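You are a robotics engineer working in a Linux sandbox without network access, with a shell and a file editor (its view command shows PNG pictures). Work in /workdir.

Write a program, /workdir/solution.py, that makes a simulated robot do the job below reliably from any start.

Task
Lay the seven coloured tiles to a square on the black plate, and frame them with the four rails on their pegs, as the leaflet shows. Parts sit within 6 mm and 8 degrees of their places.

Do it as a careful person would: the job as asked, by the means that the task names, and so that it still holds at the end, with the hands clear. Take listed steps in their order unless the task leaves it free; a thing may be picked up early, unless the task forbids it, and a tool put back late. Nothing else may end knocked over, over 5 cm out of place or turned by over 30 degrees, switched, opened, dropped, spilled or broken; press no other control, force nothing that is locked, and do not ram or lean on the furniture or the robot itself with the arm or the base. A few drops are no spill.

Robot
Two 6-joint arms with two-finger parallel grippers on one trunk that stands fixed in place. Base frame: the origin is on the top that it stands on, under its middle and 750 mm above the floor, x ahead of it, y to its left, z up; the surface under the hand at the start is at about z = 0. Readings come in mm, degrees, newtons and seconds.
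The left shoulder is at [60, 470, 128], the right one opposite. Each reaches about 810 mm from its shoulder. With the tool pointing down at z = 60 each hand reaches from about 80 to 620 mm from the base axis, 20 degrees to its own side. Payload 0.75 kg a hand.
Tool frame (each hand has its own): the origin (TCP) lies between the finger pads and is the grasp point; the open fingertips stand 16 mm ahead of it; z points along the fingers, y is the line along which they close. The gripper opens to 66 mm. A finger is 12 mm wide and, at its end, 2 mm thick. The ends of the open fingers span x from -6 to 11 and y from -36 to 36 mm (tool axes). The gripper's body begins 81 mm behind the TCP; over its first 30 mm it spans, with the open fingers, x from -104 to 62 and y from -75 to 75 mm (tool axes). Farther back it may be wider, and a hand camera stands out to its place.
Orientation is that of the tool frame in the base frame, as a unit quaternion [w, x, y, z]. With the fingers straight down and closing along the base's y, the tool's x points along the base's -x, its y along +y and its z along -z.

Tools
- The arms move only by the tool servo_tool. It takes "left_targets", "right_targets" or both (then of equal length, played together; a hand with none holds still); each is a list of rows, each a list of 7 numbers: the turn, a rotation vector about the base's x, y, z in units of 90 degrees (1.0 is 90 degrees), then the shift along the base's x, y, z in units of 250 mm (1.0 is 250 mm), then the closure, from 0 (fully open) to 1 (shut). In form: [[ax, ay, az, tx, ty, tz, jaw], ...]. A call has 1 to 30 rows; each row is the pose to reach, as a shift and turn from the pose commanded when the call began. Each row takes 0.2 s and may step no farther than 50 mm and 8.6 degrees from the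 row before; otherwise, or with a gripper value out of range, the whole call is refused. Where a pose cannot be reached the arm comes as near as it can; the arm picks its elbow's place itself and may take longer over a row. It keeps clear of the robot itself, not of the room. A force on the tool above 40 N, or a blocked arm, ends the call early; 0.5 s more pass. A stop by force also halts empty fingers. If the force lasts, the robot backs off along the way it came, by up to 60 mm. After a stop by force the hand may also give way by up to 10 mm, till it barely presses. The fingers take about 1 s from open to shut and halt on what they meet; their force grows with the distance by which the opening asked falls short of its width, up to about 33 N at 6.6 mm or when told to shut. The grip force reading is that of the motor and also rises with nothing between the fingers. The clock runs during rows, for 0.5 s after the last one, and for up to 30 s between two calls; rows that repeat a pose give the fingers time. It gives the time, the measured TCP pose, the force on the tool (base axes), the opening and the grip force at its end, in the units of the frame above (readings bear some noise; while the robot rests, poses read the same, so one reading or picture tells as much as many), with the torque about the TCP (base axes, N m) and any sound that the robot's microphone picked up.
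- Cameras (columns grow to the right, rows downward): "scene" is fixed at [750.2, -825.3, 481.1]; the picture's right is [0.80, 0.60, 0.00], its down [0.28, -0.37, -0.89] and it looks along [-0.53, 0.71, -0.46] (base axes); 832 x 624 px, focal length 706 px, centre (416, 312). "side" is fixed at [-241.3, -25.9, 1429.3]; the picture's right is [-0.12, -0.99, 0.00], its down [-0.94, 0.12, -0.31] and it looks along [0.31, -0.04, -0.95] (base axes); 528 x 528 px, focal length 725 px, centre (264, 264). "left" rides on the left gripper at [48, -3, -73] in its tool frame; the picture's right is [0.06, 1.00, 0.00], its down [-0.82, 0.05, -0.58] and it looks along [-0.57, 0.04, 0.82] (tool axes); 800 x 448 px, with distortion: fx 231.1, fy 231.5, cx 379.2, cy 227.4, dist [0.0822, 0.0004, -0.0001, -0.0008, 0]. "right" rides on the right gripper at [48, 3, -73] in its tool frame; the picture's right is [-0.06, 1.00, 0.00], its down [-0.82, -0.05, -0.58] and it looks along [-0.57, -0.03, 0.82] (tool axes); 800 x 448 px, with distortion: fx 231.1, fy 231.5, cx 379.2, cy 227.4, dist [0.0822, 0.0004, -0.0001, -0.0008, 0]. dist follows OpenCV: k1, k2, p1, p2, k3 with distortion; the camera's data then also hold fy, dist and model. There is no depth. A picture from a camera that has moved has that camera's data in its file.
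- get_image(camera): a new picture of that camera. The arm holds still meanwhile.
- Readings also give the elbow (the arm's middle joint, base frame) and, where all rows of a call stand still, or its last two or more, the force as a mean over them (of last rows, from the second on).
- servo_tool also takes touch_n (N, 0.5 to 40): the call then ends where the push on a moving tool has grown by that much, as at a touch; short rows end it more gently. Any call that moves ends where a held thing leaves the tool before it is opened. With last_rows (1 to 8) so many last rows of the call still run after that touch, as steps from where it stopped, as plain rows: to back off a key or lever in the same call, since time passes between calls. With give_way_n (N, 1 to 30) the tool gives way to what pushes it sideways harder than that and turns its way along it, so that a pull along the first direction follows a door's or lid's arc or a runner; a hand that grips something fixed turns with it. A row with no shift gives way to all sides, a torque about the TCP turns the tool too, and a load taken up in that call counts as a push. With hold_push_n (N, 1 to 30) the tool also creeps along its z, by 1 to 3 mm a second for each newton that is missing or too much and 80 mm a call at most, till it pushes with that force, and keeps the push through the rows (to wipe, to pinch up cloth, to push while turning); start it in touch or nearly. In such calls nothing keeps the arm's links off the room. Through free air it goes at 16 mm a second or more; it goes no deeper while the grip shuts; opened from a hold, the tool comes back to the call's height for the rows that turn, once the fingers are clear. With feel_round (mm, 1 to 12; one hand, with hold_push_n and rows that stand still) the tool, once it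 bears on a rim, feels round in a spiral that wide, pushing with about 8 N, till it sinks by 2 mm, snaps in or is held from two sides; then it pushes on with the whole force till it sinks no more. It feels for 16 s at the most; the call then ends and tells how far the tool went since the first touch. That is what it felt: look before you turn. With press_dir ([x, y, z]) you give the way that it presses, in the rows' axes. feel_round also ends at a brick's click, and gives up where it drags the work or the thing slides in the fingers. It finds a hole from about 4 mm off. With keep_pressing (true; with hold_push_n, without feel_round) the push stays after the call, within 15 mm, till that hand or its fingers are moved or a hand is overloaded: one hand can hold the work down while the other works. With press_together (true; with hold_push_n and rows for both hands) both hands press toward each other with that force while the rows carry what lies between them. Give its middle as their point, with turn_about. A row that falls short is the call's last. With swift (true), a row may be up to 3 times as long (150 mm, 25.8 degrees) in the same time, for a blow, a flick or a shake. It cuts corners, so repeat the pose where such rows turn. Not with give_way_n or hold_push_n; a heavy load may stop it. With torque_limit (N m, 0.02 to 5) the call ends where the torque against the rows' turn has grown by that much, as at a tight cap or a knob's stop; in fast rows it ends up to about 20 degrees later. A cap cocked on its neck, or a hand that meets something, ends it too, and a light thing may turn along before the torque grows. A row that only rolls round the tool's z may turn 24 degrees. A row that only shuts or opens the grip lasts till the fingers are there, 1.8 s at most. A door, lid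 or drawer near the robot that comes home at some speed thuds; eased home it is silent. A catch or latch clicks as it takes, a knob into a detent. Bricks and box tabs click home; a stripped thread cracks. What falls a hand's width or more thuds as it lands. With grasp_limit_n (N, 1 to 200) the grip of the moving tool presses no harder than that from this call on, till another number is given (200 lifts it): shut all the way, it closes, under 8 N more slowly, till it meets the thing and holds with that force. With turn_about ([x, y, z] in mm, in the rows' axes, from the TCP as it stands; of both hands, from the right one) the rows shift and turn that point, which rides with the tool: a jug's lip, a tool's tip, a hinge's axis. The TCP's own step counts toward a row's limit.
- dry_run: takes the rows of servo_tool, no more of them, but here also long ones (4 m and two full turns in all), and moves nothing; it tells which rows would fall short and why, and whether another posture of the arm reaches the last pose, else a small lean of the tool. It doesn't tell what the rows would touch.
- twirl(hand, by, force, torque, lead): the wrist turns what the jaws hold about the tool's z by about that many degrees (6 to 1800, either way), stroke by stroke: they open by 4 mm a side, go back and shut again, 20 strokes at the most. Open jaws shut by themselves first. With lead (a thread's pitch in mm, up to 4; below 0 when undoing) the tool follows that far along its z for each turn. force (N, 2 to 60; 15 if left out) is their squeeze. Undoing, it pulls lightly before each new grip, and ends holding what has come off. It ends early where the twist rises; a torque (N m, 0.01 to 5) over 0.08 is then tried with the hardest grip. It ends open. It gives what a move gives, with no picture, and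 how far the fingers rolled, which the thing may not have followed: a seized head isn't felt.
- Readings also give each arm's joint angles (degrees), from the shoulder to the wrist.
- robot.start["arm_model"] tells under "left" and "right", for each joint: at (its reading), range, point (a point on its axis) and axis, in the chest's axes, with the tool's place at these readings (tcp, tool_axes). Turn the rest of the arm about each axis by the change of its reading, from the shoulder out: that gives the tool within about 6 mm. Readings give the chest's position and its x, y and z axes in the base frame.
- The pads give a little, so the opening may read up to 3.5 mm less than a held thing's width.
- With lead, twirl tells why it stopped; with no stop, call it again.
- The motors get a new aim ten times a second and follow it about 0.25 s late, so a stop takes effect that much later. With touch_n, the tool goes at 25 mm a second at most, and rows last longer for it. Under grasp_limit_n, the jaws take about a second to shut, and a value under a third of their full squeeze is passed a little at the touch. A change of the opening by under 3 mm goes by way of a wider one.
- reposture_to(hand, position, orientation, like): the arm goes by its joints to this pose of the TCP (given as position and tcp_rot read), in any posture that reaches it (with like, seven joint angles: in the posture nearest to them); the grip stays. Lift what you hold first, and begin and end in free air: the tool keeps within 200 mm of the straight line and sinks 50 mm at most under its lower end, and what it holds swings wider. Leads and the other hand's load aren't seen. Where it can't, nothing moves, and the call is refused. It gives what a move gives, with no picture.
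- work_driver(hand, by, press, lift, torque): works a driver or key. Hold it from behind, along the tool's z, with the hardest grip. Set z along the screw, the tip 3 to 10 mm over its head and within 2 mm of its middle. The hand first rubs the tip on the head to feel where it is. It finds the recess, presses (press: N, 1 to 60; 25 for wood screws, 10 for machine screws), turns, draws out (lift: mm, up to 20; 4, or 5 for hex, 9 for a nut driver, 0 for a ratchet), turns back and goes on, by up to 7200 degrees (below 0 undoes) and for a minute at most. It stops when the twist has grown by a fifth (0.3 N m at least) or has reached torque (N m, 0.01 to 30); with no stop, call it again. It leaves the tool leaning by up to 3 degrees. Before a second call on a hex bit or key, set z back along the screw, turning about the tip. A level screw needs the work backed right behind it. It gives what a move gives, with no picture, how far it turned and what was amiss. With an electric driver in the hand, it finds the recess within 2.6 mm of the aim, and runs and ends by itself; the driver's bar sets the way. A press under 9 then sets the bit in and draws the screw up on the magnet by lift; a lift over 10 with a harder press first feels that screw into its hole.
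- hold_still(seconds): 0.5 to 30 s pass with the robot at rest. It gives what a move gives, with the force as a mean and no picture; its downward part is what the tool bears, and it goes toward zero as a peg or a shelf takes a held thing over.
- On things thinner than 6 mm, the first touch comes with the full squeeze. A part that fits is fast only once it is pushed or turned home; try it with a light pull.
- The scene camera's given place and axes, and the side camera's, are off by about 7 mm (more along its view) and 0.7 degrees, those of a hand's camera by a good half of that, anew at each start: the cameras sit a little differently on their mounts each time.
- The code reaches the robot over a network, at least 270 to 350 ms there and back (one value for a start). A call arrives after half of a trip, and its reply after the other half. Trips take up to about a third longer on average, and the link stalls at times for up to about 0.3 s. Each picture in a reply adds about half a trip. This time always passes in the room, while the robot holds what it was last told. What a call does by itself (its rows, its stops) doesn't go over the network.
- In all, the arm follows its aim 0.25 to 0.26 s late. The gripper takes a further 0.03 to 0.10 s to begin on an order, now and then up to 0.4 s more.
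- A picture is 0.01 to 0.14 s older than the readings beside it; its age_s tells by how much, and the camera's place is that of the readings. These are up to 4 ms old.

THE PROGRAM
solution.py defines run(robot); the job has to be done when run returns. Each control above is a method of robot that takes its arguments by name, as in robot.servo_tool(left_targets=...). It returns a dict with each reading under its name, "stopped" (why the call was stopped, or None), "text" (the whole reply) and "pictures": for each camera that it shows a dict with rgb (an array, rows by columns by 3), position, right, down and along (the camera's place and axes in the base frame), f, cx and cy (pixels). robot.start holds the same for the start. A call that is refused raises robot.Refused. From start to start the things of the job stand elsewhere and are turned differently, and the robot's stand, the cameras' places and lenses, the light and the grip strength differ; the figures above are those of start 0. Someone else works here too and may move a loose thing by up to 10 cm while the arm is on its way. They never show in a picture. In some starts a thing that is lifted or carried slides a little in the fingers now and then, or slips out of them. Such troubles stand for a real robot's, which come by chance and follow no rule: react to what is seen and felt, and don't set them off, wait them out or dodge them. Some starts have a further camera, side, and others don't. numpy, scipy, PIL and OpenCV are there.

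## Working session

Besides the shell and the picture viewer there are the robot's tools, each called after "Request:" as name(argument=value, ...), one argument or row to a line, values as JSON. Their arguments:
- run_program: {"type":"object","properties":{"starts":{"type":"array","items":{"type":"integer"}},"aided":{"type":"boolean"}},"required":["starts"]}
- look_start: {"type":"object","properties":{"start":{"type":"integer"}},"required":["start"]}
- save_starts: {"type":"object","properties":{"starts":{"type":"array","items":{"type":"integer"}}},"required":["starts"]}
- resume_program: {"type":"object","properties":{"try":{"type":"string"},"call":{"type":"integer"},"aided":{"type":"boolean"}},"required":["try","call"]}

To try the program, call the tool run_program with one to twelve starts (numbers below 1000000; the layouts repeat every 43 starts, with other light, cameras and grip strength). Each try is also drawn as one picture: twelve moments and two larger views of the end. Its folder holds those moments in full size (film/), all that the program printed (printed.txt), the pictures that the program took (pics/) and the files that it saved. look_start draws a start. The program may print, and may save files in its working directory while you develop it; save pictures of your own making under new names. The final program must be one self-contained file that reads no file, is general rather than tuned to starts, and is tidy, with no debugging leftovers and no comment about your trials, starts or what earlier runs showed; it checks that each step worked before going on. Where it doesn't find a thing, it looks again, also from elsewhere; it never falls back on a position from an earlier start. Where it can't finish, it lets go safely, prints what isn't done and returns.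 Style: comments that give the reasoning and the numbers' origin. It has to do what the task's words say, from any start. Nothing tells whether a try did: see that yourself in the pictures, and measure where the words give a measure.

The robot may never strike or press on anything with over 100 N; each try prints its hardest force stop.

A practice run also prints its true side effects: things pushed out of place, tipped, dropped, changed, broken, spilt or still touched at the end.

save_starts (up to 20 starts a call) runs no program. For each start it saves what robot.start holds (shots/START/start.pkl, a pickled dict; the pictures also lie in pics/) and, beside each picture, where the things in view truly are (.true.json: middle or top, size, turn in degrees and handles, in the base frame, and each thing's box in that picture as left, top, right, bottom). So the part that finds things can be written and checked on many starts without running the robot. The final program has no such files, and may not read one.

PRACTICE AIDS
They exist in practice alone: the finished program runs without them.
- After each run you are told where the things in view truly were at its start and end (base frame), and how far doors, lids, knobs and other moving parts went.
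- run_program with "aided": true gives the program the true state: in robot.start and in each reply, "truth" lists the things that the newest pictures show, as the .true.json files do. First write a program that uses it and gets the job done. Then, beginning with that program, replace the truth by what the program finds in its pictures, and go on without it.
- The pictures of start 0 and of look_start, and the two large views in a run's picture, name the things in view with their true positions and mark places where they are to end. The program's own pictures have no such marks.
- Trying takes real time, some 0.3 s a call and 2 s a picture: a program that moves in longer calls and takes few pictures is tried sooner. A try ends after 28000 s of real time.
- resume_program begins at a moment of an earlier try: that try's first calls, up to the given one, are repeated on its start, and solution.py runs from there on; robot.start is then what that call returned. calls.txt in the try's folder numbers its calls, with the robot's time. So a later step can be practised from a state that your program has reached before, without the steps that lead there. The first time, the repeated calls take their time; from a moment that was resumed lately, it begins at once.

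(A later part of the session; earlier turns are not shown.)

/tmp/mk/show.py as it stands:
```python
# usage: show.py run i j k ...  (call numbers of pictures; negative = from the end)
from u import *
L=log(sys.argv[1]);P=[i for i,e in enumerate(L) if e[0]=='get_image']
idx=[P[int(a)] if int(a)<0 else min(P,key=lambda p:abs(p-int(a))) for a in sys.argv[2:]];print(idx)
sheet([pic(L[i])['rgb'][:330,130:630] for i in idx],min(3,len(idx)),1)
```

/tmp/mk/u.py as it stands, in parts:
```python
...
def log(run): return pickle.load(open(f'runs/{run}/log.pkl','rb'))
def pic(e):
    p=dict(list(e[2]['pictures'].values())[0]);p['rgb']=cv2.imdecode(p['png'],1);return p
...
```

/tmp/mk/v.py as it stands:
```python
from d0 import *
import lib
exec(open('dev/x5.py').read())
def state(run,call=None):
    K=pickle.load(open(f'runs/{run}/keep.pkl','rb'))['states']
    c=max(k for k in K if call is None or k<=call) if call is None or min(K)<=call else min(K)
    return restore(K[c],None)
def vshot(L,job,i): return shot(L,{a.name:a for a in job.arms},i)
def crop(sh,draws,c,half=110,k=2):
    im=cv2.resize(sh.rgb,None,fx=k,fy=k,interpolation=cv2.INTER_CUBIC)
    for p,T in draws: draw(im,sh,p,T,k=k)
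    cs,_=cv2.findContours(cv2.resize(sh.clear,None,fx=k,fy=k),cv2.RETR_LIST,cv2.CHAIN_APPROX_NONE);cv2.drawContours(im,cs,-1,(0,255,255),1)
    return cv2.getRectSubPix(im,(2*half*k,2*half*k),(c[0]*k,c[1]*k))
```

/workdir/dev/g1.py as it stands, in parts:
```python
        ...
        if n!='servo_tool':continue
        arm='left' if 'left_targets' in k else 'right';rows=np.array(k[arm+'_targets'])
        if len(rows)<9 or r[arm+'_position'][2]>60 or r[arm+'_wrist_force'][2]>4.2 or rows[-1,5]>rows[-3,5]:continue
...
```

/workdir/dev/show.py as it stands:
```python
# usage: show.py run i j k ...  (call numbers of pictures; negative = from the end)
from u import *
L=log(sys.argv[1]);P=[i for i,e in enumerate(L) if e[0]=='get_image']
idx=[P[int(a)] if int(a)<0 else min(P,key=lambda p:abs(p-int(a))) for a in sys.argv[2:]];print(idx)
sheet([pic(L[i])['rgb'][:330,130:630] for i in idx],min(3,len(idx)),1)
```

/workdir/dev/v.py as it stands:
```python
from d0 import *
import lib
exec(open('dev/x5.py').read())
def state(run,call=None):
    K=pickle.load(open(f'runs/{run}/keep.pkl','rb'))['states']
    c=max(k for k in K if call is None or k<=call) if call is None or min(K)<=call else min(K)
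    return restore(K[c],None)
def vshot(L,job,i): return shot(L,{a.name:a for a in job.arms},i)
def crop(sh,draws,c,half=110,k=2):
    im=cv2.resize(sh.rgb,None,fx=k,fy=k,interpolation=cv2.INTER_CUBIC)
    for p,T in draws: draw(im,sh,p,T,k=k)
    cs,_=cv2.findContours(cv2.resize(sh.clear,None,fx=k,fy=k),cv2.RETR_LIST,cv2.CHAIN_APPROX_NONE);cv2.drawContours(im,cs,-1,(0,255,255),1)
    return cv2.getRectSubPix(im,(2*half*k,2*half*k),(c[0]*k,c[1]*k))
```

```bash
cd /workdir; cat dev/nt.sh; grep -n "TROUBLE\|KEPT" runs/030_start153/notes.txt | tail -12; awk '/fetch red/{f=1} f' runs/030_start153/notes.txt | grep -v "  laid\|  plate\|rehearse" | head -70 | cut -c1-190
```

```text
#!/bin/bash
# usage: nt.sh run from to [pattern to drop]
awk -v a=$2 -v b=$3 '{n=substr($1,2)+0; if(n>=a&&n<=b)print}' /workdir/runs/$1/notes.txt | grep -v -E "${4:-^$}" | cut -c1-${5:-150}
732:[381] KEPT
802:[407] TROUBLE the red tile left the proper place
831:[415] KEPT
921:[440] TROUBLE the red tile left the proper place
950:[448] KEPT
1057:[478] TROUBLE the red tile left the proper place
1086:[486] KEPT
1176:[511] TROUBLE the red tile left the proper place
1205:[519] KEPT
1296:[545] TROUBLE the red tile left the proper place
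1325:[553] KEPT
1415:[578] TROUBLE the red tile left the proper place
[381] fetch red right 1.23 0.35
[382] move left [270. 440. 210.] -45.0 1 miss [-2.47 -0.39  0.6 ] None
[383] move right [ 169.87 -254.65   57.4 ] 87.08 2 miss [ 0.22 -0.71 -1.55] None
[384]   measure red [ 171.6  -247.94   -0.07] 176.43 tilt 0.01 1.0 0.24 [0.7 1.  1. ]
[386]   measure red [ 171.68 -247.83    0.33] 176.2 tilt 0.02 0.93 0.19 [0.63 0.93 0.93]
[388]   land [-0.42 -0.71 -0.07] force [ 0.4  2.1 -0.8]
[390]   closed 30.4 31.6
[392]   held red [-0.17 -1.62  0.39 -0.09 -0.06 -0.23] 1.0 1.0 gap 30.4
[393] move right [279.4   48.3   60.42] 90.31 1 miss [-0.74 -3.32 -8.07] None
[394]   held red [ 0.   -0.88  1.2  -0.12  0.01 -0.2 ] 0.96 0.96 gap 30.4
[394]   staging 1.2 [-9.25 14.  ] room 2.48 3.51 0.9
[394]   staging 6.09 [-3.75 13.75] room 2.44 2.64 1.02
[394]   staging 8.89 [-3.75 13.75] room 2.44 20.0 1.16
[396]   held red [-0.04 -1.81  0.63  0.12  0.   -0.45] 0.94 0.94 gap 30.4
[396]   staging 1.2 [-9. 14.] room 2.42 4.32 0.9
[396]   staging 5.56 [-3.25 13.5 ] room 2.41 4.99 0.98
[396]   staging 8.36 [-3.25 13.5 ] room 2.41 20.0 1.12
[398]   land [-0.05 -0.43  1.79] room 2.03 5.17 [-12.97  13.84   3.01   0.02] force [ 0.4  1.7 -2. ]
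[399]   release 1.5 tips [-60.91 -11.    20.24]
[400]   released 34.4 tips [-60.03 -10.65  20.92]
[402] move right [ 270. -440.  210.] 45.0 1 miss [ 3.75 -0.97  6.87] None
[403] move left [316.85  74.24 105.  ] 0.0 1 miss [-0.84 -0.07 -0.73] None
[406] move left [344.84  81.74 105.  ] -150.0 1 miss [ 3.54 -1.41  0.38] None
[407]   measure pink [374.98  72.14  14.85] 0.01 tilt 0.15 0.97 0.19 [0.68 0.97 0.97 1.  ]
[407]   measure blue [332.93  29.48  14.89] -0.02 tilt 0.12 0.86 0.2 [0.6  0.85 0.84 0.89]
[407]   measure yellow [362.97 128.29  14.76] -0.01 tilt 0.02 0.96 0.22 [0.67 0.96 0.96 0.99]
[407]   measure orange [304.93  71.8   14.83] 0.76 tilt 0.0 1.0 0.23 [0.7  1.   1.   1.03]
[407]   measure red [271.02  69.89  14.88] -179.28 tilt 0.03 0.97 0.17 [0.67 0.97 0.97 1.  ]
[407]   measure rail [405.12  81.65  15.02] 89.9 tilt 0.07 1.0 0.24 [0.69 1.   1.   1.03]
[407]   measure rail [340.41  -0.78  14.46] 0.09 tilt 0.02 0.96 0.24 [0.66 0.96 0.96 0.99]
[407]   inspected pink [ 0.91 -0.83  0.85 -0.06] 0.15 False
[407]   inspected blue [ 1.48 -0.78  0.89 -0.08] 0.12 False
[407]   inspected yellow [-0.38  2.    0.76 -0.08] 0.02 False
[407]   inspected orange [-5.15 -1.09  0.83  0.69] 0.0 False
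[407]   inspected red [-12.39  13.04   0.88   0.66] 0.03 False
[407]   inspected rail [ 0.32 -0.45  1.02 -0.17] 0.07 False
[407]   inspected rail [-0.18 -0.32  0.46  0.03] 0.02 False
[407] TROUBLE the red tile left the proper place
[411] move left [316.4   72.92 105.  ] 0.0 1 miss [0.26 0.9  1.42] None
[414] move left [344.39  80.42 105.  ] -150.0 1 miss [-0.73 -1.15 -3.14] None
[415]   measure pink [374.96  72.12  14.82] -0.01 tilt 0.11 0.96 0.19 [0.66 0.96 0.96 0.99]
[415]   measure blue [332.93  29.41  14.84] 0.01 tilt 0.11 0.91 0.2 [0.61 0.91 0.9  0.94]
[415]   measure yellow [362.92 128.25  14.73] -0.02 tilt 0.03 0.99 0.23 [0.64 0.97 0.99 1.02]
[415]   measure orange [304.91  71.74  14.82] 0.71 tilt 0.01 1.0 0.22 [0.7  1.   1.   1.03]
[415]   measure rail [405.09  81.53  15.  ] 89.91 tilt 0.06 0.99 0.24 [0.67 0.99 0.99 1.02]
[415]   measure rail [340.38  -0.85  14.42] 0.11 tilt 0.01 0.97 0.23 [0.67 0.97 0.97 1.  ]
[415]   inspected pink [ 0.92 -0.8   0.82 -0.09] 0.11 False
[415]   inspected blue [ 1.5  -0.79  0.84 -0.07] 0.11 False
[415]   inspected yellow [-0.37  2.01  0.73 -0.1 ] 0.03 False
[415]   inspected orange [-5.13 -1.08  0.82  0.63] 0.01 False
[415]   inspected rail [ 0.33 -0.54  1.   -0.17] 0.06 False
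[415]   inspected rail [-0.2  -0.33  0.42  0.03] 0.01 False
[415] KEPT
[415] fetch red left 1.5 1.5
[416] move left [271.02  69.89  71.68] -89.28 1 miss [-1.68  0.72  1.81] None
[417]   measure red [271.48  71.34  14.48] -179.18 tilt 0.01 0.73 0.27 [0.42 0.73 0.72]
[419]   measure red [271.6   71.23  14.79] -179.09 tilt 0.02 0.67 0.23 [0.37 0.67 0.67]
[421]   land [ 0.18  0.42 -0.07] force [-1.7  2.3 -0.9]
[423]   closed 30.4 31.6
[425]   held red [-0.02  0.75 -0.52  0.03 -0.01 -0.04] 1.0 1.0 gap 30.4
[426] move left [279.64  59.23  61.63] -89.92 1 miss [-0.71  0.09 -1.62] None
[427]   held red [-0.02  0.77 -0.44 -0.13  0.01  0.  ] 0.96 0.96 gap 30.4
[427]   staging 1.2 [-9. 14.] room 2.41 4.83 0.9
[427]   staging 4.47 [-3.25 13.75] room 2.52 5.02 0.93
[427]   staging 7.27 [-3.25 13.75] room 2.52 20.0 1.07
[429]   held red [-0.    0.8  -0.37 -0.14 -0.02  0.02] 1.0 1.0 gap 30.4
[429]   staging 1.2 [-9. 14.] room 2.42 4.8 0.9
[429]   staging 4.55 [-3.25 13.5 ] room 2.37 5.1 0.93
[429]   staging 7.35 [-3.25 13.5 ] room 2.37 20.0 1.07
[432]   land [0.59 0.03 0.18] room 2.2 4.29 [-12.4   14.24   1.39   0.03] force [-0.9  1.4 -0.3]
```

```bash
cd /workdir && dev/nt.sh 030_start153 300 381 "  laid|  plate|rehearse|measure|inspected (rail|pink|blue)|held|move " 170
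```

```text
[305]   land [ 0.59 -0.29  0.35] force [ 0.3  0.4 -0.6]
[307]   closed 30.0 30.46
[311]   staging 1.2 [-2.75  2.75] room 6.99 2.41 0.26
[311]   staging 2.84 [0. 0.] room 3.11 2.26 0.18
[311]   staging 5.64 [0. 0.] room 3.11 20.0 0.28
[313]   staging 1.2 [-0.5  4. ] room 6.29 2.45 0.26
[313]   staging 2.93 [-2.5  2.5] room 6.64 2.55 0.32
[313]   staging 5.73 [0. 0.] room 3.1 20.0 0.29
[315]   land [-1.37 -0.16  1.15] room 7.17 3.02 [-3.69  3.65  2.36 -0.2 ] force [-0.3 -1.3  0.2]
[316]   release 1.5 tips [-20.21   4.86  20.35]
[317]   released 34.0 tips [-20.61   4.66  20.45]
[323]   inspected yellow [-0.42  1.98  0.92 -0.06] 0.02 False
[323]   inspected orange [-4.26  5.57  0.76 -0.6 ] 0.02 False
[323] KEPT
[323] nudge orange 1 left 0.29 0.0 at 1.5 from [-4.26  5.57  0.76 -0.6 ]
[328]   land [-0.68 -0.18 -0.94] force [-0.4  0.9 -0.4]
[330]   pushed 11.58 12.0 height 1.76 gave [-1.14 -1.7   0.12] force [ 2.  -3.1 -0.2]
[337]   inspected yellow [-0.38  1.98  0.85 -0.05] 0.01 False
[337]   inspected orange [-3.52  5.58  0.69 -0.54] 0.02 False
[337] nudge orange 0 left 0.57 0.0 at 1.5 from [-3.52  5.58  0.69 -0.54]
[342]   land [-0.05 -0.27 -0.79] force [ 0.9 -0.6 -0.8]
[344]   pushed 10.52 10.1 height 2.0 gave [-0.04 -0.19  0.1 ] force [ 0.3 -0.2  0.3]
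[351]   inspected yellow [-0.43  2.01  0.84 -0.06] 0.02 False
[351]   inspected orange [-6.83  2.27  0.79 -0.81] 0.01 False
[351] nudge orange 1 left 0.43 0.6 at 1.5 from [-6.83  2.27  0.79 -0.81]
[358]   land [ 0.62 -1.21  1.06] force [ 1.6 -2.5  0. ]
[360]   pushed 17.23 16.9 height 3.67 gave [ 0.1 -0.1  0.2] force [-1.   0.5 -1.5]
[367]   inspected yellow [-0.37  2.02  0.76 -0.08] 0.02 False
[367]   inspected orange [-1.87  2.38  0.64 -0.05] 0.02 False
[367] nudge orange 0 left 0.49 0.6 at 0.0 from [-1.87  2.38  0.64 -0.05]
[372]   land [-0.94  0.87  0.16] force [ 1.3 -1.1 -1.2]
[374]   pushed 10.18 10.1 height 2.86 gave [-0.11 -0.1   0.1 ] force [ 1.2 -2.6 -0.8]
[381]   inspected yellow [-0.41  2.03  0.81 -0.07] 0.02 False
[381]   inspected orange [-5.16 -1.09  0.73  0.7 ] 0.01 False
[381] KEPT
[381] fetch red right 1.23 0.35
```

```bash
cd /workdir && grep -n "relocate pink\|rake pink\|fetch pink" runs/030_start150/notes.txt | head; awk '/(relocate|fetch) pink/{f=1} f' runs/030_start150/notes.txt | grep -v "  laid\|  plate\|inspected\|measure \(rail\|orange\)" | head -90 | cut -c1-150
```

```text
189:[188] relocate pink left 8.56 8.12 to [190.  117.5   0. ] 0.0
217:[234] relocate pink left 10.08 9.62 to [190.  117.5   0. ] 0.0
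246:[284] relocate pink left 11.61 11.12 to [190.  117.5   0. ] 0.0
286:[346] relocate pink left 13.11 12.62 to [190.  117.5   0. ] 0.0
326:[409] rake pink left 15.48 38.0 [22.   38.11  4.26] [-20.   -34.64   0.  ]
338:[443] rake pink left 24.2 38.0 [ -0.  -46.    5.1] [ 0. 40.  0.]
348:[473] rake pink left 27.76 38.0 [ -0.   -46.     4.32] [ 0. 40.  0.]
[188] relocate pink left 8.56 8.12 to [190.  117.5   0. ] 0.0
[189] move left [185.01 410.41  58.13] -56.87 1 miss [-0.82 -1.19 -1.12] None
[190]   measure pink [196.03 413.86  -0.16] 22.59 tilt 0.02 1.0 0.18 [0.7 1.  1. ]
[192]   measure pink [196.32 414.65   0.02] 22.6 tilt 0.03 1.0 0.14 [0.7 1.  1. ]
[193]   rehearse [0.65 0.47 1.58]
[194]   rehearse [-0.02  0.02 -1.66]
[195]   land [-0.46 -0.65  0.94] force [-2.9  1.6  6. ]
[197]   closed 0.0 62.46
[198] TROUBLE the fingers did not close on the pink tile
[201] move left [312.47 126.4  105.  ] 0.0 1 miss [-0.04  0.77 -3.16] None
[204] move left [342.47 126.4  105.  ] 180.0 1 miss [-0.86 -0.74  2.31] None
[205] KEPT
[208] move left [271.32 284.75  85.  ] 120.0 1 miss [-0.26  1.63  0.36] None
[211] move left [326.22 489.65  85.  ] -150.0 1 miss [ 2.87 -0.96  1.33] None
[212]   measure pink [192.94 416.38   0.19] 23.39 tilt 0.04 0.95 0.7 [0.67 0.95 0.95]
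[212]   measure pink [194.68 412.4    0.4 ] 23.06 tilt 0.05 0.93 0.86 [0.63 0.93 0.93]
[234] relocate pink left 10.08 9.62 to [190.  117.5   0. ] 0.0
[235] move left [184.22 411.2   58.13] -55.96 1 miss [-1.47 -1.42 -0.46] None
[236]   measure pink [194.86 415.31  -0.11] 23.52 tilt 0.03 1.0 0.18 [0.7 1.  1. ]
[238]   measure pink [194.98 415.49  -0.09] 23.58 tilt 0.03 1.0 0.16 [0.7 1.  1. ]
[239]   rehearse [ 1.28  2.39 26.88]
[240]   rehearse [-2.45  1.75  0.64]
[241]   rehearse [-0.35  0.1  -0.1 ]
[242]   land [ 0.16 -1.02  1.84] force [ 0.9  0.1 15.7]
[244]   closed 51.2 62.46
[245] TROUBLE the fingers did not close on the pink tile
[248] move left [312.7  126.59 105.  ] 0.0 1 miss [-0.53  1.35 -1.17] None
[251] move left [342.7  126.59 105.  ] 180.0 1 miss [-0.42 -1.02  0.71] None
[252] KEPT
[255] move left [269.98 285.59  85.  ] 120.0 1 miss [0.37 0.14 0.55] None
[258] move left [324.89 490.49  85.  ] -150.0 1 miss [ 2.45 -2.28  0.3 ] None
[259]   measure pink [191.5  416.37   0.14] 23.96 tilt 0.04 0.97 0.7 [0.67 0.97 0.97]
[259]   measure pink [192.52 412.74   0.48] 23.62 tilt 0.06 0.93 0.87 [0.63 0.93 0.93]
[284] relocate pink left 11.61 11.12 to [190.  117.5   0. ] 0.0
[285] move left [182.07 411.44  58.2 ] -55.39 1 miss [-0.84  0.62  1.41] None
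[286]   measure pink [193.43 415.62  -0.05] 24.06 tilt 0.01 1.0 0.19 [0.7 1.  1. ]
[288]   measure pink [193.38 415.45  -0.09] 24.07 tilt 0.02 1.0 0.17 [0.7 1.  1. ]
[289]   rehearse [ 0.78  1.13 24.47]
[290]   rehearse [ 0.82  0.73 25.75]
[291]   rehearse [ 1.84  2.66 37.17]
[292]   land [ 2.85  3.36 40.23] force [ 0.8 -1.3  3.9]
[293]   rehearse [ 3.98  5.15 63.17]
[294]   rehearse [ 1.65  1.4  24.56]
[295]   rehearse [ 2.13  2.08 38.66]
[296]   land [ 2.42  2.59 41.44] force [ 1.5 -1.   3.6]
[297]   rehearse [ 3.16  4.77 68.47]
[298]   rehearse [ 2.42  1.6  35.72]
[299]   rehearse [ 2.49  2.85 36.24]
[300]   land [ 3.2   3.8  40.16] force [ 0.8 -1.2  3.3]
[301]   rehearse [ 3.54  4.34 64.75]
[302]   rehearse [-0.42  0.59 39.1 ]
[303]   rehearse [ 2.36  2.21 42.22]
[304]   land [ 2.35  2.45 43.  ] force [ 1.5 -0.5  4.2]
[304] TROUBLE the left hand does not come down where it should
[307] move left [312.7  126.59 105.  ] 0.0 1 miss [-0.72 -0.72 19.12] None
[311] move left [342.7  126.59 105.  ] 180.0 1 miss [-1.52  3.3   0.05] None
[312] KEPT
[315] move left [268.38 285.55  85.  ] 120.0 1 miss [ 0.86 -0.25  2.16] None
[318] move left [323.28 490.45  85.  ] -150.0 1 miss [ 1.43  0.43 -0.01] None
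[319]   measure pink [191.38 416.56   0.15] 23.88 tilt 0.04 0.95 0.7 [0.67 0.95 0.95]
[319]   measure pink [192.84 412.83   0.49] 23.6 tilt 0.06 0.93 0.86 [0.63 0.93 0.93]
[346] relocate pink left 13.11 12.62 to [190.  117.5   0. ] 0.0
[347] move left [182.39 411.54  58.21] -55.41 1 miss [-0.   -2.26  0.95] None
[348]   measure pink [193.48 415.66  -0.04] 24.09 tilt 0.03 1.0 0.19 [0.7 1.  1. ]
[350]   measure pink [193.35 415.51  -0.06] 24.1 tilt 0.02 1.0 0.16 [0.7 1.  1. ]
[351]   rehearse [ 0.5   0.67 28.12]
[352]   rehearse [ 3.29  2.67 27.54]
[353]   rehearse [ 3.02  3.09 39.63]
[354]   land [ 3.02  2.88 39.17] force [-0.3  0.1  3. ]
[355]   rehearse [ 3.89  4.78 67.3 ]
[356]   rehearse [ 1.89  2.04 33.99]
[357]   rehearse [ 2.8   2.03 39.67]
[358]   land [ 2.87  3.18 39.48] force [ 0.2 -0.3  4. ]
[359]   rehearse [ 4.1   5.67 66.13]
[360]   rehearse [-0.13  0.28 31.32]
[361]   rehearse [ 1.85  2.24 36.67]
[362]   land [ 2.    2.41 40.8 ] force [ 0.6 -0.5  4.1]
[363]   rehearse [ 4.04  4.65 65.29]
[364]   rehearse [ 1.61  2.2  36.26]
[365]   rehearse [ 2.94  3.14 43.06]
[366]   land [-0.17  3.   19.55] force [-3.   1.4  1.7]
[366] TROUBLE the left hand does not come down where it should
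[369] move left [312.57 126.69 105.  ] 0.0 1 miss [-2.26  1.38  8.31] None
[372] move left [342.57 126.69 105.  ] 180.0 1 miss [ 2.78 -0.59 -0.47] None
[373] KEPT
[376] move left [268.35 285.61  85.  ] 120.0 1 miss [-0.3   1.15  1.39] None
[379] move left [323.26 490.51  85.  ] -150.0 1 miss [1.8  1.15 1.04] None
[380]   measure pink [191.45 416.41   0.15] 23.93 tilt 0.04 0.95 0.7 [0.67 0.95 0.95]
[380]   measure pink [192.88 412.91   0.42] 23.6 tilt 0.05 0.93 0.86 [0.63 0.93 0.93]
[409] rake pink left 15.48 38.0 [22.   38.11  4.26] [-20.   -34.64   0.  ]
```

```bash
cd /workdir && cat dev/dr.py; python3 - <<'EOF'
import sys; sys.path.insert(0,'dev')
from u import *
L=log('030_start150')
for i in list(range(165,189,3))+[188]+list(range(213,235,7))+[234]:
    if L[i][0]=='dry_run': print(i,len(L[i][1]['left_targets']),L[i][2]['text'][:330].replace('\n',' '))
for i in (239,289,291): print(i,L[i][2]['text'][:420].replace('\n',' | '),'...',L[i][2]['text'][-300:].replace('\n',' | '))
EOF
```

```text
from v import *
run=sys.argv[1];L=log(run)
for i in range(int(sys.argv[2]),int(sys.argv[3])+1):
    if L[i][0]=='dry_run': print(i,len(list(L[i][1].values())[0]),L[i][2]['text'][:330].replace('\n',' '))
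171 12 left hand would fall short: row 3, 4, 5, 6, 7, 8, 9, 10, 11, 12 (row 3: the arm would meet the robot's body; short by 4.0 mm and 1.0 degrees; no clear posture reaches the last pose from here; it does with the tool turned by [-6.0, 12.0, 6.0] degrees about the base axes)
174 12 left hand would fall short: row 3, 4, 5, 6, 7, 8, 9, 10, 11, 12 (row 3: the arm would meet the robot's body; short by 4.0 mm and 1.0 degrees; no clear posture reaches the last pose from here; it does with the tool turned by [-6.0, 12.0, 6.0] degrees about the base axes)
177 12 left hand would fall short: row 4, 5, 6, 7, 8, 9, 10, 11, 12 (row 4: the arm would meet the robot's body; short by 15.0 mm and 0.0 degrees; no clear posture reaches the last pose from here; it does with the tool turned by [10.0, 28.0, 4.0] degrees about the base axes)
180 12 left hand would fall short: row 3, 4, 5, 6, 7, 8, 9, 10, 11, 12 (row 3: the arm would meet the robot's body; short by 19.0 mm and 3.0 degrees; no clear posture reaches the last pose from here; it does with the tool turned by [-15.0, 25.0, 9.0] degrees about the base axes)
183 12 left hand would fall short: row 3, 4, 5, 6, 7, 8, 9, 10, 11, 12 (row 3: the arm would meet the robot's body; short by 16.0 mm and 2.0 degrees; no clear posture reaches the last pose from here; it does with the tool turned by [14.0, 27.0, 0.0] degrees about the base axes)
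186 13 left hand would fall short: row 4, 5, 6, 7, 8, 9, 10, 11, 12, 13 (row 4: the arm would meet the robot's body; short by 34.0 mm and 7.0 degrees; no clear posture reaches the last pose from here)
188 12 left hand would fall short: row 3, 4, 5, 6, 7, 8, 9, 10, 11, 12 (row 3: the arm would meet the robot's body; short by 32.0 mm and 3.0 degrees; no clear posture reaches the last pose from here)
213 12 left hand would fall short: row 3, 4, 5, 6, 7, 8, 9, 10, 11, 12 (row 3: the arm would meet the robot's body; short by 5.0 mm and 1.0 degrees; no clear posture reaches the last pose from here; it does with the tool turned by [-6.0, 12.0, 6.0] degrees about the base axes)
220 18 left hand would fall short: row 6, 7, 8, 9, 10, 11, 12, 13, 14, 15, 16, 17, 18 (row 6: joint 6 at its end (1 is at the shoulder); short by 8.0 mm and 94.0 degrees; no clear posture reaches the last pose from here)
227 12 left hand would fall short: row 3, 4, 5, 6, 7, 8, 9, 10, 11, 12 (row 3: the arm would meet the robot's body; short by 22.0 mm and 3.0 degrees; no clear posture reaches the last pose from here; it does with the tool turned by [-14.0, 25.0, 9.0] degrees about the base axes)
234 13 left hand would fall short: row 4, 5, 6, 7, 8, 9, 10, 11, 12, 13 (row 4: the arm would meet the robot's body; short by 34.0 mm and 7.0 degrees; no clear posture reaches the last pose from here)
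234 13 left hand would fall short: row 4, 5, 6, 7, 8, 9, 10, 11, 12, 13 (row 4: the arm would meet the robot's body; short by 34.0 mm and 7.0 degrees; no clear posture reaches the last pose from here)
239 clock: 456.8 | left_position: [188.8, 404.7, 55.3] | left_tcp_rot: [-0.192, 0.432, 0.877, 0.092] | left_wrist_force: [0.3, 0.9, 3.3] | left_moment: [0.07, 0.16, 0.0] | left_finger_gap: 65.7 | left_grip_force: 0.0 | left_joint angles: [35.9, -12.0, 0.0, 143.0, -6.8, 72.9, -13.2] | left_elbow: [56.9, 472.1, 434.1] | left hand out of reach, approached as far as the arm can: row 4 (row 4: the arm would meet the robot's body; short by 5.0  ... t_finger_gap: 66.0 | right_grip_force: 0.0 | right_joint angles: [8.7, -27.9, 0.0, 117.0, -0.5, 90.0, -33.7] | right_elbow: [-26.9, -483.2, 420.9] | left joints allow a turn about the tool's z of: [0.0, -60.0] | chest position: [0.0, -0.0, 128.1] | chest axes: [[1.0, 0.0, 0.0], [0.0, 1.0, 0.0], [0.0, 0.0, 1.0]]
289 clock: 527.9 | left_position: [186.9, 403.4, 51.2] | left_tcp_rot: [-0.197, 0.429, 0.877, 0.09] | left_wrist_force: [-0.1, -0.3, 2.5] | left_moment: [0.05, 0.17, 0.03] | left_finger_gap: 66.0 | left_grip_force: 0.1 | left_joint angles: [36.1, -10.9, 0.0, 143.2, -6.4, 72.2, -12.8] | left_elbow: [61.0, 469.2, 434.1] | left hand out of reach, approached as far as the arm can: row 5 (row 5: the arm would meet the robot's body; short by 8. ... t_finger_gap: 66.0 | right_grip_force: 0.1 | right_joint angles: [8.7, -27.9, 0.0, 117.0, -0.5, 90.0, -33.7] | right_elbow: [-26.9, -483.2, 420.9] | left joints allow a turn about the tool's z of: [0.0, -60.0] | chest position: [0.0, -0.0, 128.1] | chest axes: [[1.0, 0.0, 0.0], [0.0, 1.0, 0.0], [0.0, 0.0, 1.0]]
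291 clock: 531.3 | left_position: [187.9, 404.8, 63.8] | left_tcp_rot: [-0.196, 0.429, 0.877, 0.092] | left_wrist_force: [1.0, -0.1, 2.9] | left_moment: [0.08, 0.18, 0.04] | left_finger_gap: 66.0 | left_grip_force: 0.0 | left_joint angles: [36.0, -13.1, 0.0, 142.1, -6.6, 75.3, -13.2] | left_elbow: [52.0, 475.9, 434.1] | left hand out of reach, approached as far as the arm can: row 4 (row 4: the arm would meet the robot's body; short by 4. ... t_finger_gap: 66.0 | right_grip_force: 0.2 | right_joint angles: [8.7, -27.9, 0.0, 117.0, -0.5, 90.0, -33.7] | right_elbow: [-26.9, -483.2, 420.9] | left joints allow a turn about the tool's z of: [0.0, -60.0] | chest position: [0.0, -0.0, 128.1] | chest axes: [[1.0, 0.0, 0.0], [0.0, 1.0, 0.0], [0.0, 0.0, 1.0]]
```

```bash
cd /workdir && python3 dev/show.py 030_start150 190 212 && ls runs/030_start150/film | head -20
```

```text
[190, 212]
00_0s.png
01_38s.png
02_65s.png
03_119s.png
04_179s.png
05_258s.png
06_319s.png
07_444s.png
08_612s.png
09_797s.png
10_889s.png
11_1002s.png
```

```bash
cd /workdir && python3 - <<'EOF'
import sys; sys.path.insert(0,'dev')
from u import *
L=log('030_start150')
a=pic(L[212])['rgb'];b=pic(L[209])['rgb']
f=cv2.imread('runs/030_start150/film/07_444s.png')[:,:,::-1];print(f.shape)
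f=cv2.resize(f,(800,int(f.shape[0]*800/f.shape[1])))
cv2.imwrite('v/a.png',np.vstack([b,f])[:,:,::-1])
EOF
```

```text
(400, 640, 3)
```

View /workdir/v/a.png

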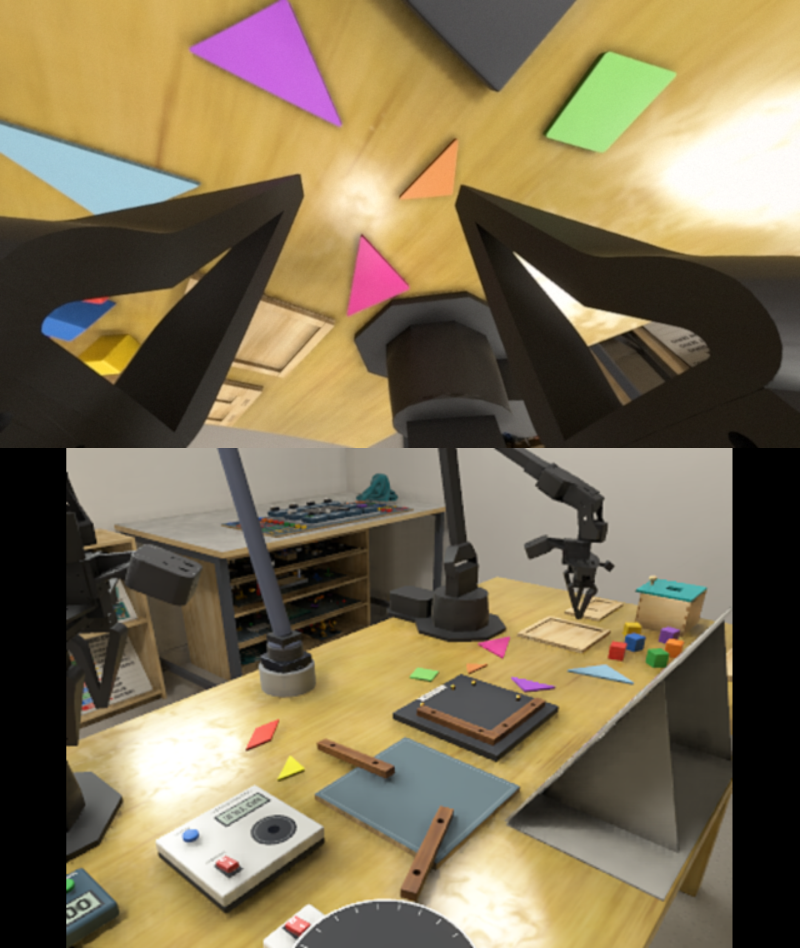

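```bash
cd /workdir && grep -n "TROUBLE" runs/030_start131/notes.txt | head -4; awk '/TROUBLE the orange tile slipped/{f=1} f' runs/030_start131/notes.txt | grep -v "  laid\|  plate\|inspected\|measure \(rail\|pink\|blue\|yellow\|purple\)" | head -30 | cut -c1-150; grep "orange" runs/030_start131/notes.txt | grep -B12 "slipped" | cut -c1-150
```

```text
300:[234] TROUBLE the blue tile slipped out of the fingers
584:[398] TROUBLE the orange tile slipped out of the fingers
778:[574] TROUBLE the orange tile is nowhere to be seen
980:[751] TROUBLE the orange tile is nowhere to be seen
[398] TROUBLE the orange tile slipped out of the fingers
[401] move left [317.66  27.29 105.  ] 0.0 1 miss [-0.44  1.5  -0.85] None
[404] move left [347.66  27.29 105.  ] 180.0 1 miss [-1.11 -1.24 -1.01] None
[407] move left [266.71 178.91 130.  ] 0.0 1 miss [1.22 0.87 2.85] None
[410] move left [296.71 178.91 130.  ] 180.0 1 miss [-0.38 -1.12  0.27] None
[411]   measure green [254.07 220.27   0.26] 15.76 tilt 0.01 1.0 0.34 [0.7 1.  1. ]
[411]   measure green [253.51 220.56   0.02] 15.55 tilt 0.01 0.94 0.48 [0.64 0.94 0.94]
[412] move left [152.99 117.5   85.  ] -150.0 1 miss [-1.44  2.77  0.83] None
[414] move left [110.   161.96  85.  ] -60.0 2 miss [ 0.39 -1.03 -2.35] None
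[416] move left [290. 480. 205.] -90.0 2 miss [-1.02  1.61  0.75] None
[418] move left [290. 360. 205.] -90.0 1 miss [ 1.65 -0.83  0.36] None
[420] move left [290. 240. 205.] -90.0 1 miss [ 0.66  0.8  -2.52] None
[422] move left [290. 120. 205.] -90.0 1 miss [ 0.17 -4.02  0.62] None
[424] move left [290.  100.  176.2] -90.0 1 miss [-1.4   0.73 -0.91] None
[426] move left [270. 440. 210.] -45.0 1 miss [0.07 3.61 3.14] None
[427] move right [ 290. -480.  205.] 90.0 1 miss [ 0.07  1.15 -0.06] None
[429] move right [ 290. -360.  205.] 90.0 1 miss [-2.13  2.69 -1.53] None
[431] move right [ 290. -240.  205.] 90.0 1 miss [ 2.3  -2.59 -0.45] None
[433] move right [ 290. -120.  205.] 90.0 1 miss [-1.67  1.72 -3.71] None
[435] move right [ 290.  -100.   176.2] 90.0 1 miss [ 2.29 -1.62  3.27] None
[436]   measure orange [512.   511.45  -0.01] 94.2 tilt 0.0 0.13 1.06 [-0.16  0.11  0.13]
[436]   measure orange [512.   511.45  -0.01] 94.2 tilt 0.0 0.13 1.06 [-0.16  0.11  0.13]
[437] move right [ 270. -440.  210.] 45.0 1 miss [-0.79 -1.78  0.63] None
[438] move left [495.  512.5  85. ] 0.0 1 miss [-3.01 -2.73 -0.75] None
[440] move left [510.  497.5  85. ] 90.0 1 miss [ 2.88 -0.75 -1.84] None
[442] move left [270. 440. 210.] -45.0 1 miss [1.04 2.09 0.65] None
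[444] move right [ 292.5  -299.07  110.  ] -120.0 1 miss [1.4  3.09 1.47] None
[447] move right [ 330.93 -442.5   110.  ] 150.0 1 miss [-2.52 -1.32 -1.02] None
[450] move right [ 355. -390.  110.] 0.0 1 miss [ 0.88 -0.63 -1.08] None
[452] move right [ 370. -405.  110.] 90.0 1 miss [0.24 0.03 0.55] None
[54]   measure orange [510.91 511.15  -0.03] 92.51 tilt 0.0 0.13 1.08 [-0.17  0.13  0.12]
[54]   measure orange [247.16 215.24   1.56] -147.72 tilt 0.03 0.63 0.47 [0.57 0.62 0.63]
[54] spot orange 0.57 0.32 [247.16 215.24   4.06] 0.03
[73]   measure orange [249.01 215.92   0.59] -148.51 tilt 0.02 1.0 0.48 [0.7 1.  1. ]
[73]   measure orange [246.55 215.11   0.38] -148.31 tilt 0.02 1.0 0.47 [0.68 1.   0.98]
[385]   measure orange [248.15 215.69   6.17] -148.32 tilt 1.5 1.0 0.73 [0.94 0.27 0.27]
[385]   measure orange [247.18 215.96   3.55] -148.47 tilt 1.47 1.0 0.7 [0.94 0.94 0.7  0.68]
[385] relocate orange left 2.0 2.0 to [302.5 155.    0. ] 90.0
[387]   measure orange [248.05 215.37   5.65] -148.4 tilt 1.14 0.98 0.47 [0.92 0.92 0.69 0.69]
[389]   measure orange [247.78 215.99   5.9 ] -148.45 tilt 1.17 1.0 0.44 [0.94 0.94 0.71 0.71]
[397]   held orange [-0.62  1.25 -1.2  -0.11 -0.01  0.25] 1.0 1.0 gap 30.0
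[398] TROUBLE the orange tile slipped out of the fingers
```

```bash
cd /workdir && dev/nt.sh 030_start131 386 398 "xxx" 150; python3 dev/show.py 030_start131 397 408 411
```

```text
[386] move left [243.19 213.46  61.65] -58.47 1 miss [-0.76  0.62 -2.09] None
[387]   measure orange [248.05 215.37   5.65] -148.4 tilt 1.14 0.98 0.47 [0.92 0.92 0.69 0.69]
[387]   measure green [253.56 219.31   0.45] 15.64 tilt 0.02 0.97 0.32 [0.67 0.97 0.97]
[389]   measure orange [247.78 215.99   5.9 ] -148.45 tilt 1.17 1.0 0.44 [0.94 0.94 0.71 0.71]
[390]   rehearse [ 1.04 -0.89 -0.94]
[391]   rehearse [0.73 2.37 0.12]
[392]   rehearse [ 0.54  0.04 -0.3 ]
[393]   land [-0.13  0.22  0.09] force [-0.3  3.  -1.4]
[395]   closed 30.0 30.46
[397]   held orange [-0.62  1.25 -1.2  -0.11 -0.01  0.25] 1.0 1.0 gap 30.0
[398] move left [303.78 160.37  49.19] 179.75 1 miss [-22.07  18.53  -5.27] stopped in row 13 (left hand): the held thing left the tool; the commanded
[398] TROUBLE the orange tile slipped out of the fingers
[397, 408, 411]
```

View /workdir/v/a.png

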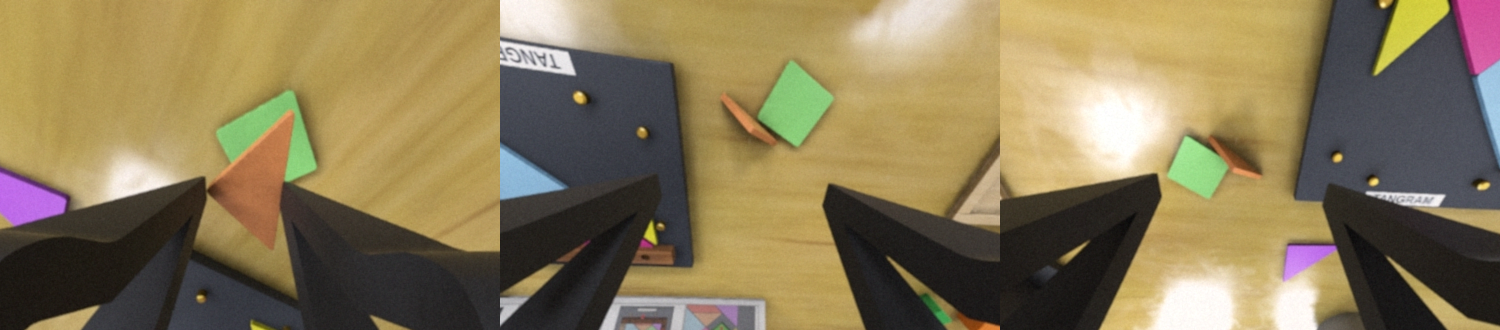

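```bash
cd /workdir && grep -n "TROUBLE" runs/030_start147/notes.txt | head -3; n=$(grep "TROUBLE" runs/030_start147/notes.txt | head -1 | sed 's/^\[\([0-9]*\)\].*/\1/'); dev/nt.sh 030_start147 $((n-12)) $((n+50)) "  laid|  plate|inspected|measure (pink|blue|yellow|purple|red|green|orange)|measure rail \[(40[2-6]|3[123][0-9])" 170; sed -n 100,160p src/p5_parts.py
```

```text
1426:[586] TROUBLE a rail is no longer where it was
1551:[611] TROUBLE a rail is no longer where it was
1642:[628] TROUBLE a rail is no longer where it was
[575] move left [311.85  30.57 105.  ] 0.0 1 miss [ 0.13 -0.5   4.73] None
[578] move left [341.85  30.57 105.  ] 180.0 1 miss [-2.11 -1.6  -7.17] None
[579]   measure rail [400.73  39.83  14.04] 89.73 tilt 0.04 0.93 0.19 [0.64 0.9  0.9  0.96]
[579] overhang [0.6, 0.74, -0.87, -0.5]
[579] KEPT
[580] move left [270. 440. 210.] -45.0 1 miss [1.53 0.54 1.79] None
[581] move right [364.54 -85.35  85.  ] 0.0 1 miss [-0.95 -0.27 -1.71] None
[583] move right [ 379.54 -100.35   85.  ] 90.0 1 miss [-0.22  1.53  0.98] None
[584]   measure rail [379.72 -78.75   8.97] -1.64 tilt 90.0 1.0 4.06 [0.39 0.12 0.11 0.58 0.58 0.59 0.88]
[584]   measure rail [380.74 -78.26   8.88] -1.6 tilt 89.98 0.98 0.64 [0.28 0.33 0.3  0.56 0.56 0.37 0.86]
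[584] relocate rail right 0.87 0.0 to [181.48 -30.2    6.89] -60.0
[585] move right [380.57 -84.25  66.88] -1.6 1 miss [ 1.72 -0.29 -1.39] None
[586]   measure rail [380.58 -78.55   9.03] -1.66 tilt 90.0 1.0 4.06 [ 0.35  0.07 -0.12  0.55  0.55  0.63  0.88]
[586] TROUBLE a rail is no longer where it was
[589] move right [275.37   1.8  105.  ] 30.0 1 miss [-3.19 -0.1  -2.1 ] None
[591] move right [357.33 -20.16 105.  ] 120.0 1 miss [ 2.5  -0.31 -0.59] None
[592]   measure rail [399.92  40.4   14.48] 89.93 tilt 0.0 0.97 0.34 [0.67 0.97 0.97 1.  ]
[593] move right [365.57 -84.26 130.  ] 0.0 1 miss [0.62 0.11 2.21] None
[595] move right [380.57 -99.26 130.  ] 90.0 1 miss [-1.68  0.06 -0.06] None
[596]   measure rail [380.26 -87.36   0.41] -1.05 tilt 0.04 0.54 0.22 [0.33 0.19 0.24 0.2  0.52 0.54]
[596] spot rail 0.74 0.23 [380.26 -87.36   6.41] 0.04
[596] nudge red 1 right 0.12 1.2 at 16.5 from [ 1.48 -1.99  0.34 -2.15]
[597] move right [258.88  -2.06  61.79] 90.15 1 miss [-1.19 -0.54 -2.17] None
[600]   rehearse [-0.12 -0.2  -0.11]
[601]   land [ 0.28  0.38 -0.07] force [ 0.7  1.4 -1.6]
[603]   pushed 8.51 7.9 height 2.74 gave [0.95 1.48 0.08] force [-0.2  1.4 -1.7]
[606] move right [274.69   0.85 105.  ] 30.0 1 miss [ 0.26  0.29 -2.89] None
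[608] move right [356.65 -21.11 105.  ] 120.0 1 miss [-0.12  1.02  0.12] None
[609]   measure rail [400.28  40.12  14.54] 90.01 tilt 0.02 0.95 0.33 [0.65 0.95 0.95 0.98]
[609] overhang [0.8, 0.81, -0.41, -1.37]
[609] KEPT
[609] fetch rail right 2.85 1.5
[610] move right [380.26 -87.36  62.41] 178.95 1 miss [-0.05 -1.24  3.49] None
[611]   measure rail [380.28 -78.46   8.79] -1.6 tilt 90.0 1.0 4.06 [0.35 0.19 0.12 0.58 0.64 0.88]
[611] TROUBLE a rail is no longer where it was
[615] move right [274.69   0.85 105.  ] 30.0 1 miss [ 0.48 -0.15 -3.12] None
[617] move right [356.65 -21.11 105.  ] 120.0 1 miss [-1.08  0.29 -0.8 ] None
[618]   measure rail [400.25  40.06  14.52] 89.99 tilt 0.02 0.97 0.33 [0.67 0.97 0.97 1.  ]
[619] move right [365.26 -87.36 130.  ] 0.0 1 miss [ 2.11 -0.2   2.16] None
[621] move right [ 380.26 -102.36  130.  ] 90.0 1 miss [-3.06  0.72  0.16] None
[622]   measure rail [380.56 -78.53   9.7 ] -1.63 tilt 89.97 0.99 0.66 [ 0.34 -0.01  0.26  0.36  0.46  0.87]
[622] spot rail 0.75 0.24 [380.39 -84.53   9.7 ] 89.97
[622] overhang [0.6, 0.32, -0.29, -1.36]
[622] KEPT
[623] move right [365.39 -84.53  85.  ] 0.0 1 miss [ 0.91 -1.42 -3.54] None
[625] move right [380.39 -99.53  85.  ] 90.0 1 miss [0.31 0.68 3.46] None
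[626]   measure rail [380.42 -78.71   9.03] -1.61 tilt 90.0 0.98 4.06 [0.39 0.19 0.07 0.56 0.56 0.57 0.86]
[626]   measure rail [380.37 -78.18   8.89] -1.64 tilt 89.99 0.98 0.64 [0.33 0.05 0.37 0.58 0.58 0.45 0.86]
[626] relocate rail right 0.94 0.0 to [181.48 -30.2    6.89] -60.0
[627] move right [380.2  -84.17  66.89] -1.64 1 miss [ 2.61  0.58 -0.9 ] None
[628]   measure rail [380.3  -78.6    8.96] -1.65 tilt 90.0 1.0 4.06 [ 0.35  0.24 -0.04  0.58  0.58  0.67  0.88]
[628] TROUBLE a rail is no longer where it was
[631] move right [275.42   1.82 105.  ] 30.0 1 miss [-3.94  0.57 -2.35] None
[633] move right [357.38 -20.14 105.  ] 120.0 1 miss [ 2.36 -0.14 -0.26] None
[634]   measure rail [399.78  40.36  14.51] 89.97 tilt 0.02 0.95 0.35 [0.65 0.95 0.95 0.98]
[635] move right [365.2  -84.17 130.  ] 0.0 1 miss [ 1.26 -1.12  2.17] None
    silhouette = lifted or part.is_rail

    def in_view(points):
        return shot.shows(apply(T, points), [body for body in bodies if body is not part])

    points, outward = [], []
    for face, z in ((-2, part.height), (-1, 0.0)):
        chosen = facing[part.sample_sides] != facing[face] if silhouette else np.full(len(part.samples), z > 0)
        points.append(at_height(part.samples[chosen], z))
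        outward.append(part.normals[part.sample_sides[chosen]] + silhouette * part.normals[face])
    points, outward = np.vstack(points), np.vstack(outward)
    # Where something nearer to the camera comes close to an edge, its outline would pass for that edge.
    clear = in_view(points) & in_view(points + 2.5 * outward * (1, 1, 0) * np.sign((eye - points) * outward @ (1, 1, 0))[:, None])
    points, outward, wanted = points[clear], outward[clear], clear.sum()
    inner = at_height(np.vstack([0.3 * part.samples, 0.7 * part.samples]), part.height / (1 + (T[2, 2] < 0.9)))
    inner = inner[in_view(inner)]
    if not wanted or len(inner) < 4:
        return [], wanted
    rgb = shot.colours(shot.pixels(apply(M, inner))[None])[0]
    rgb = rgb[coloured(shot, rgb, part.name, slack=float(reach < 7 or lifted)) > 0.5]
    if len(rgb) < 0.25 * len(inner):
        return [], wanted
    own = np.median(rgb, axis=0)

    def along(outward):
        return np.cross((0, 0, 1), outward)

    index, planes, _ = shot.trace(M, points, along(outward), outward, reach,
                                  lambda a, b: same(a, own, silhouette) * (1 - 0.65 * same(b, own)))
    sightings = [(shot, shot.camera, points[index], planes, np.full(len(index), 0.5))]
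    if part.is_rail and reach < 7 and norm(eye) < 260 and abs(eye[2] - part.height / 2) > 0.35 * norm(eye):
        outward = np.tile(at_height(ring(1, 10), 0), (2, 1))
        points = at_height(np.repeat(HOLES, 10, axis=0), part.height * facing[-2]) + HOLE_RADIUS * outward
        clear = in_view(points)
        points, outward = points[clear], outward[clear]
        index, planes, count = shot.trace(M, points, along(outward), outward, min(reach, 4),
                                          lambda a, b: same(b, own, True) * (1 - same(a, b)))
        sightings.append((shot, shot.camera, points[index], planes, np.full(len(index), 1.0)))
        wanted += count
    return sightings, wanted


def covers(shots, part, bodies):
    """Whether the part's colour is there, all over the face that it is taken to show."""
    points = apply(part.T, at_height(np.vstack([0.4 * part.samples, 0.8 * part.samples]), part.height))
    found = [coloured(shot, shot.colours(shot.project(points)[None])[0], part.name, slack=1.0)
             [shot.shows(points, [body for body in bodies if body is not part])] for shot in shots]
    return bool(found) and np.mean(np.concatenate(found + [[0]]) > 0.5) > 0.8


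def fit_part(shots, part, prior, doubt, reaches, bodies=(), lifted=False):
    """The part's pose, the share of its visible outline that bears it out, and what doubt remains, in mm."""
    T = prior
    for reach in reaches:
        found = [part_sightings(shot, part, T, reach, bodies, lifted) for shot in shots]
        T, information, miss = fit_pose(T, sum((f[0] for f in found), []), prior, doubt, max(0.6, reach / 4))
    support = np.sum(abs(miss) < 1.0) / max(sum(f[1] for f in found), 15)
    variance = np.diag(inv(information + inv(doubt)))
    return T, support, np.sqrt(variance[0] + variance[1] + 30 ** 2 * variance[5])
```

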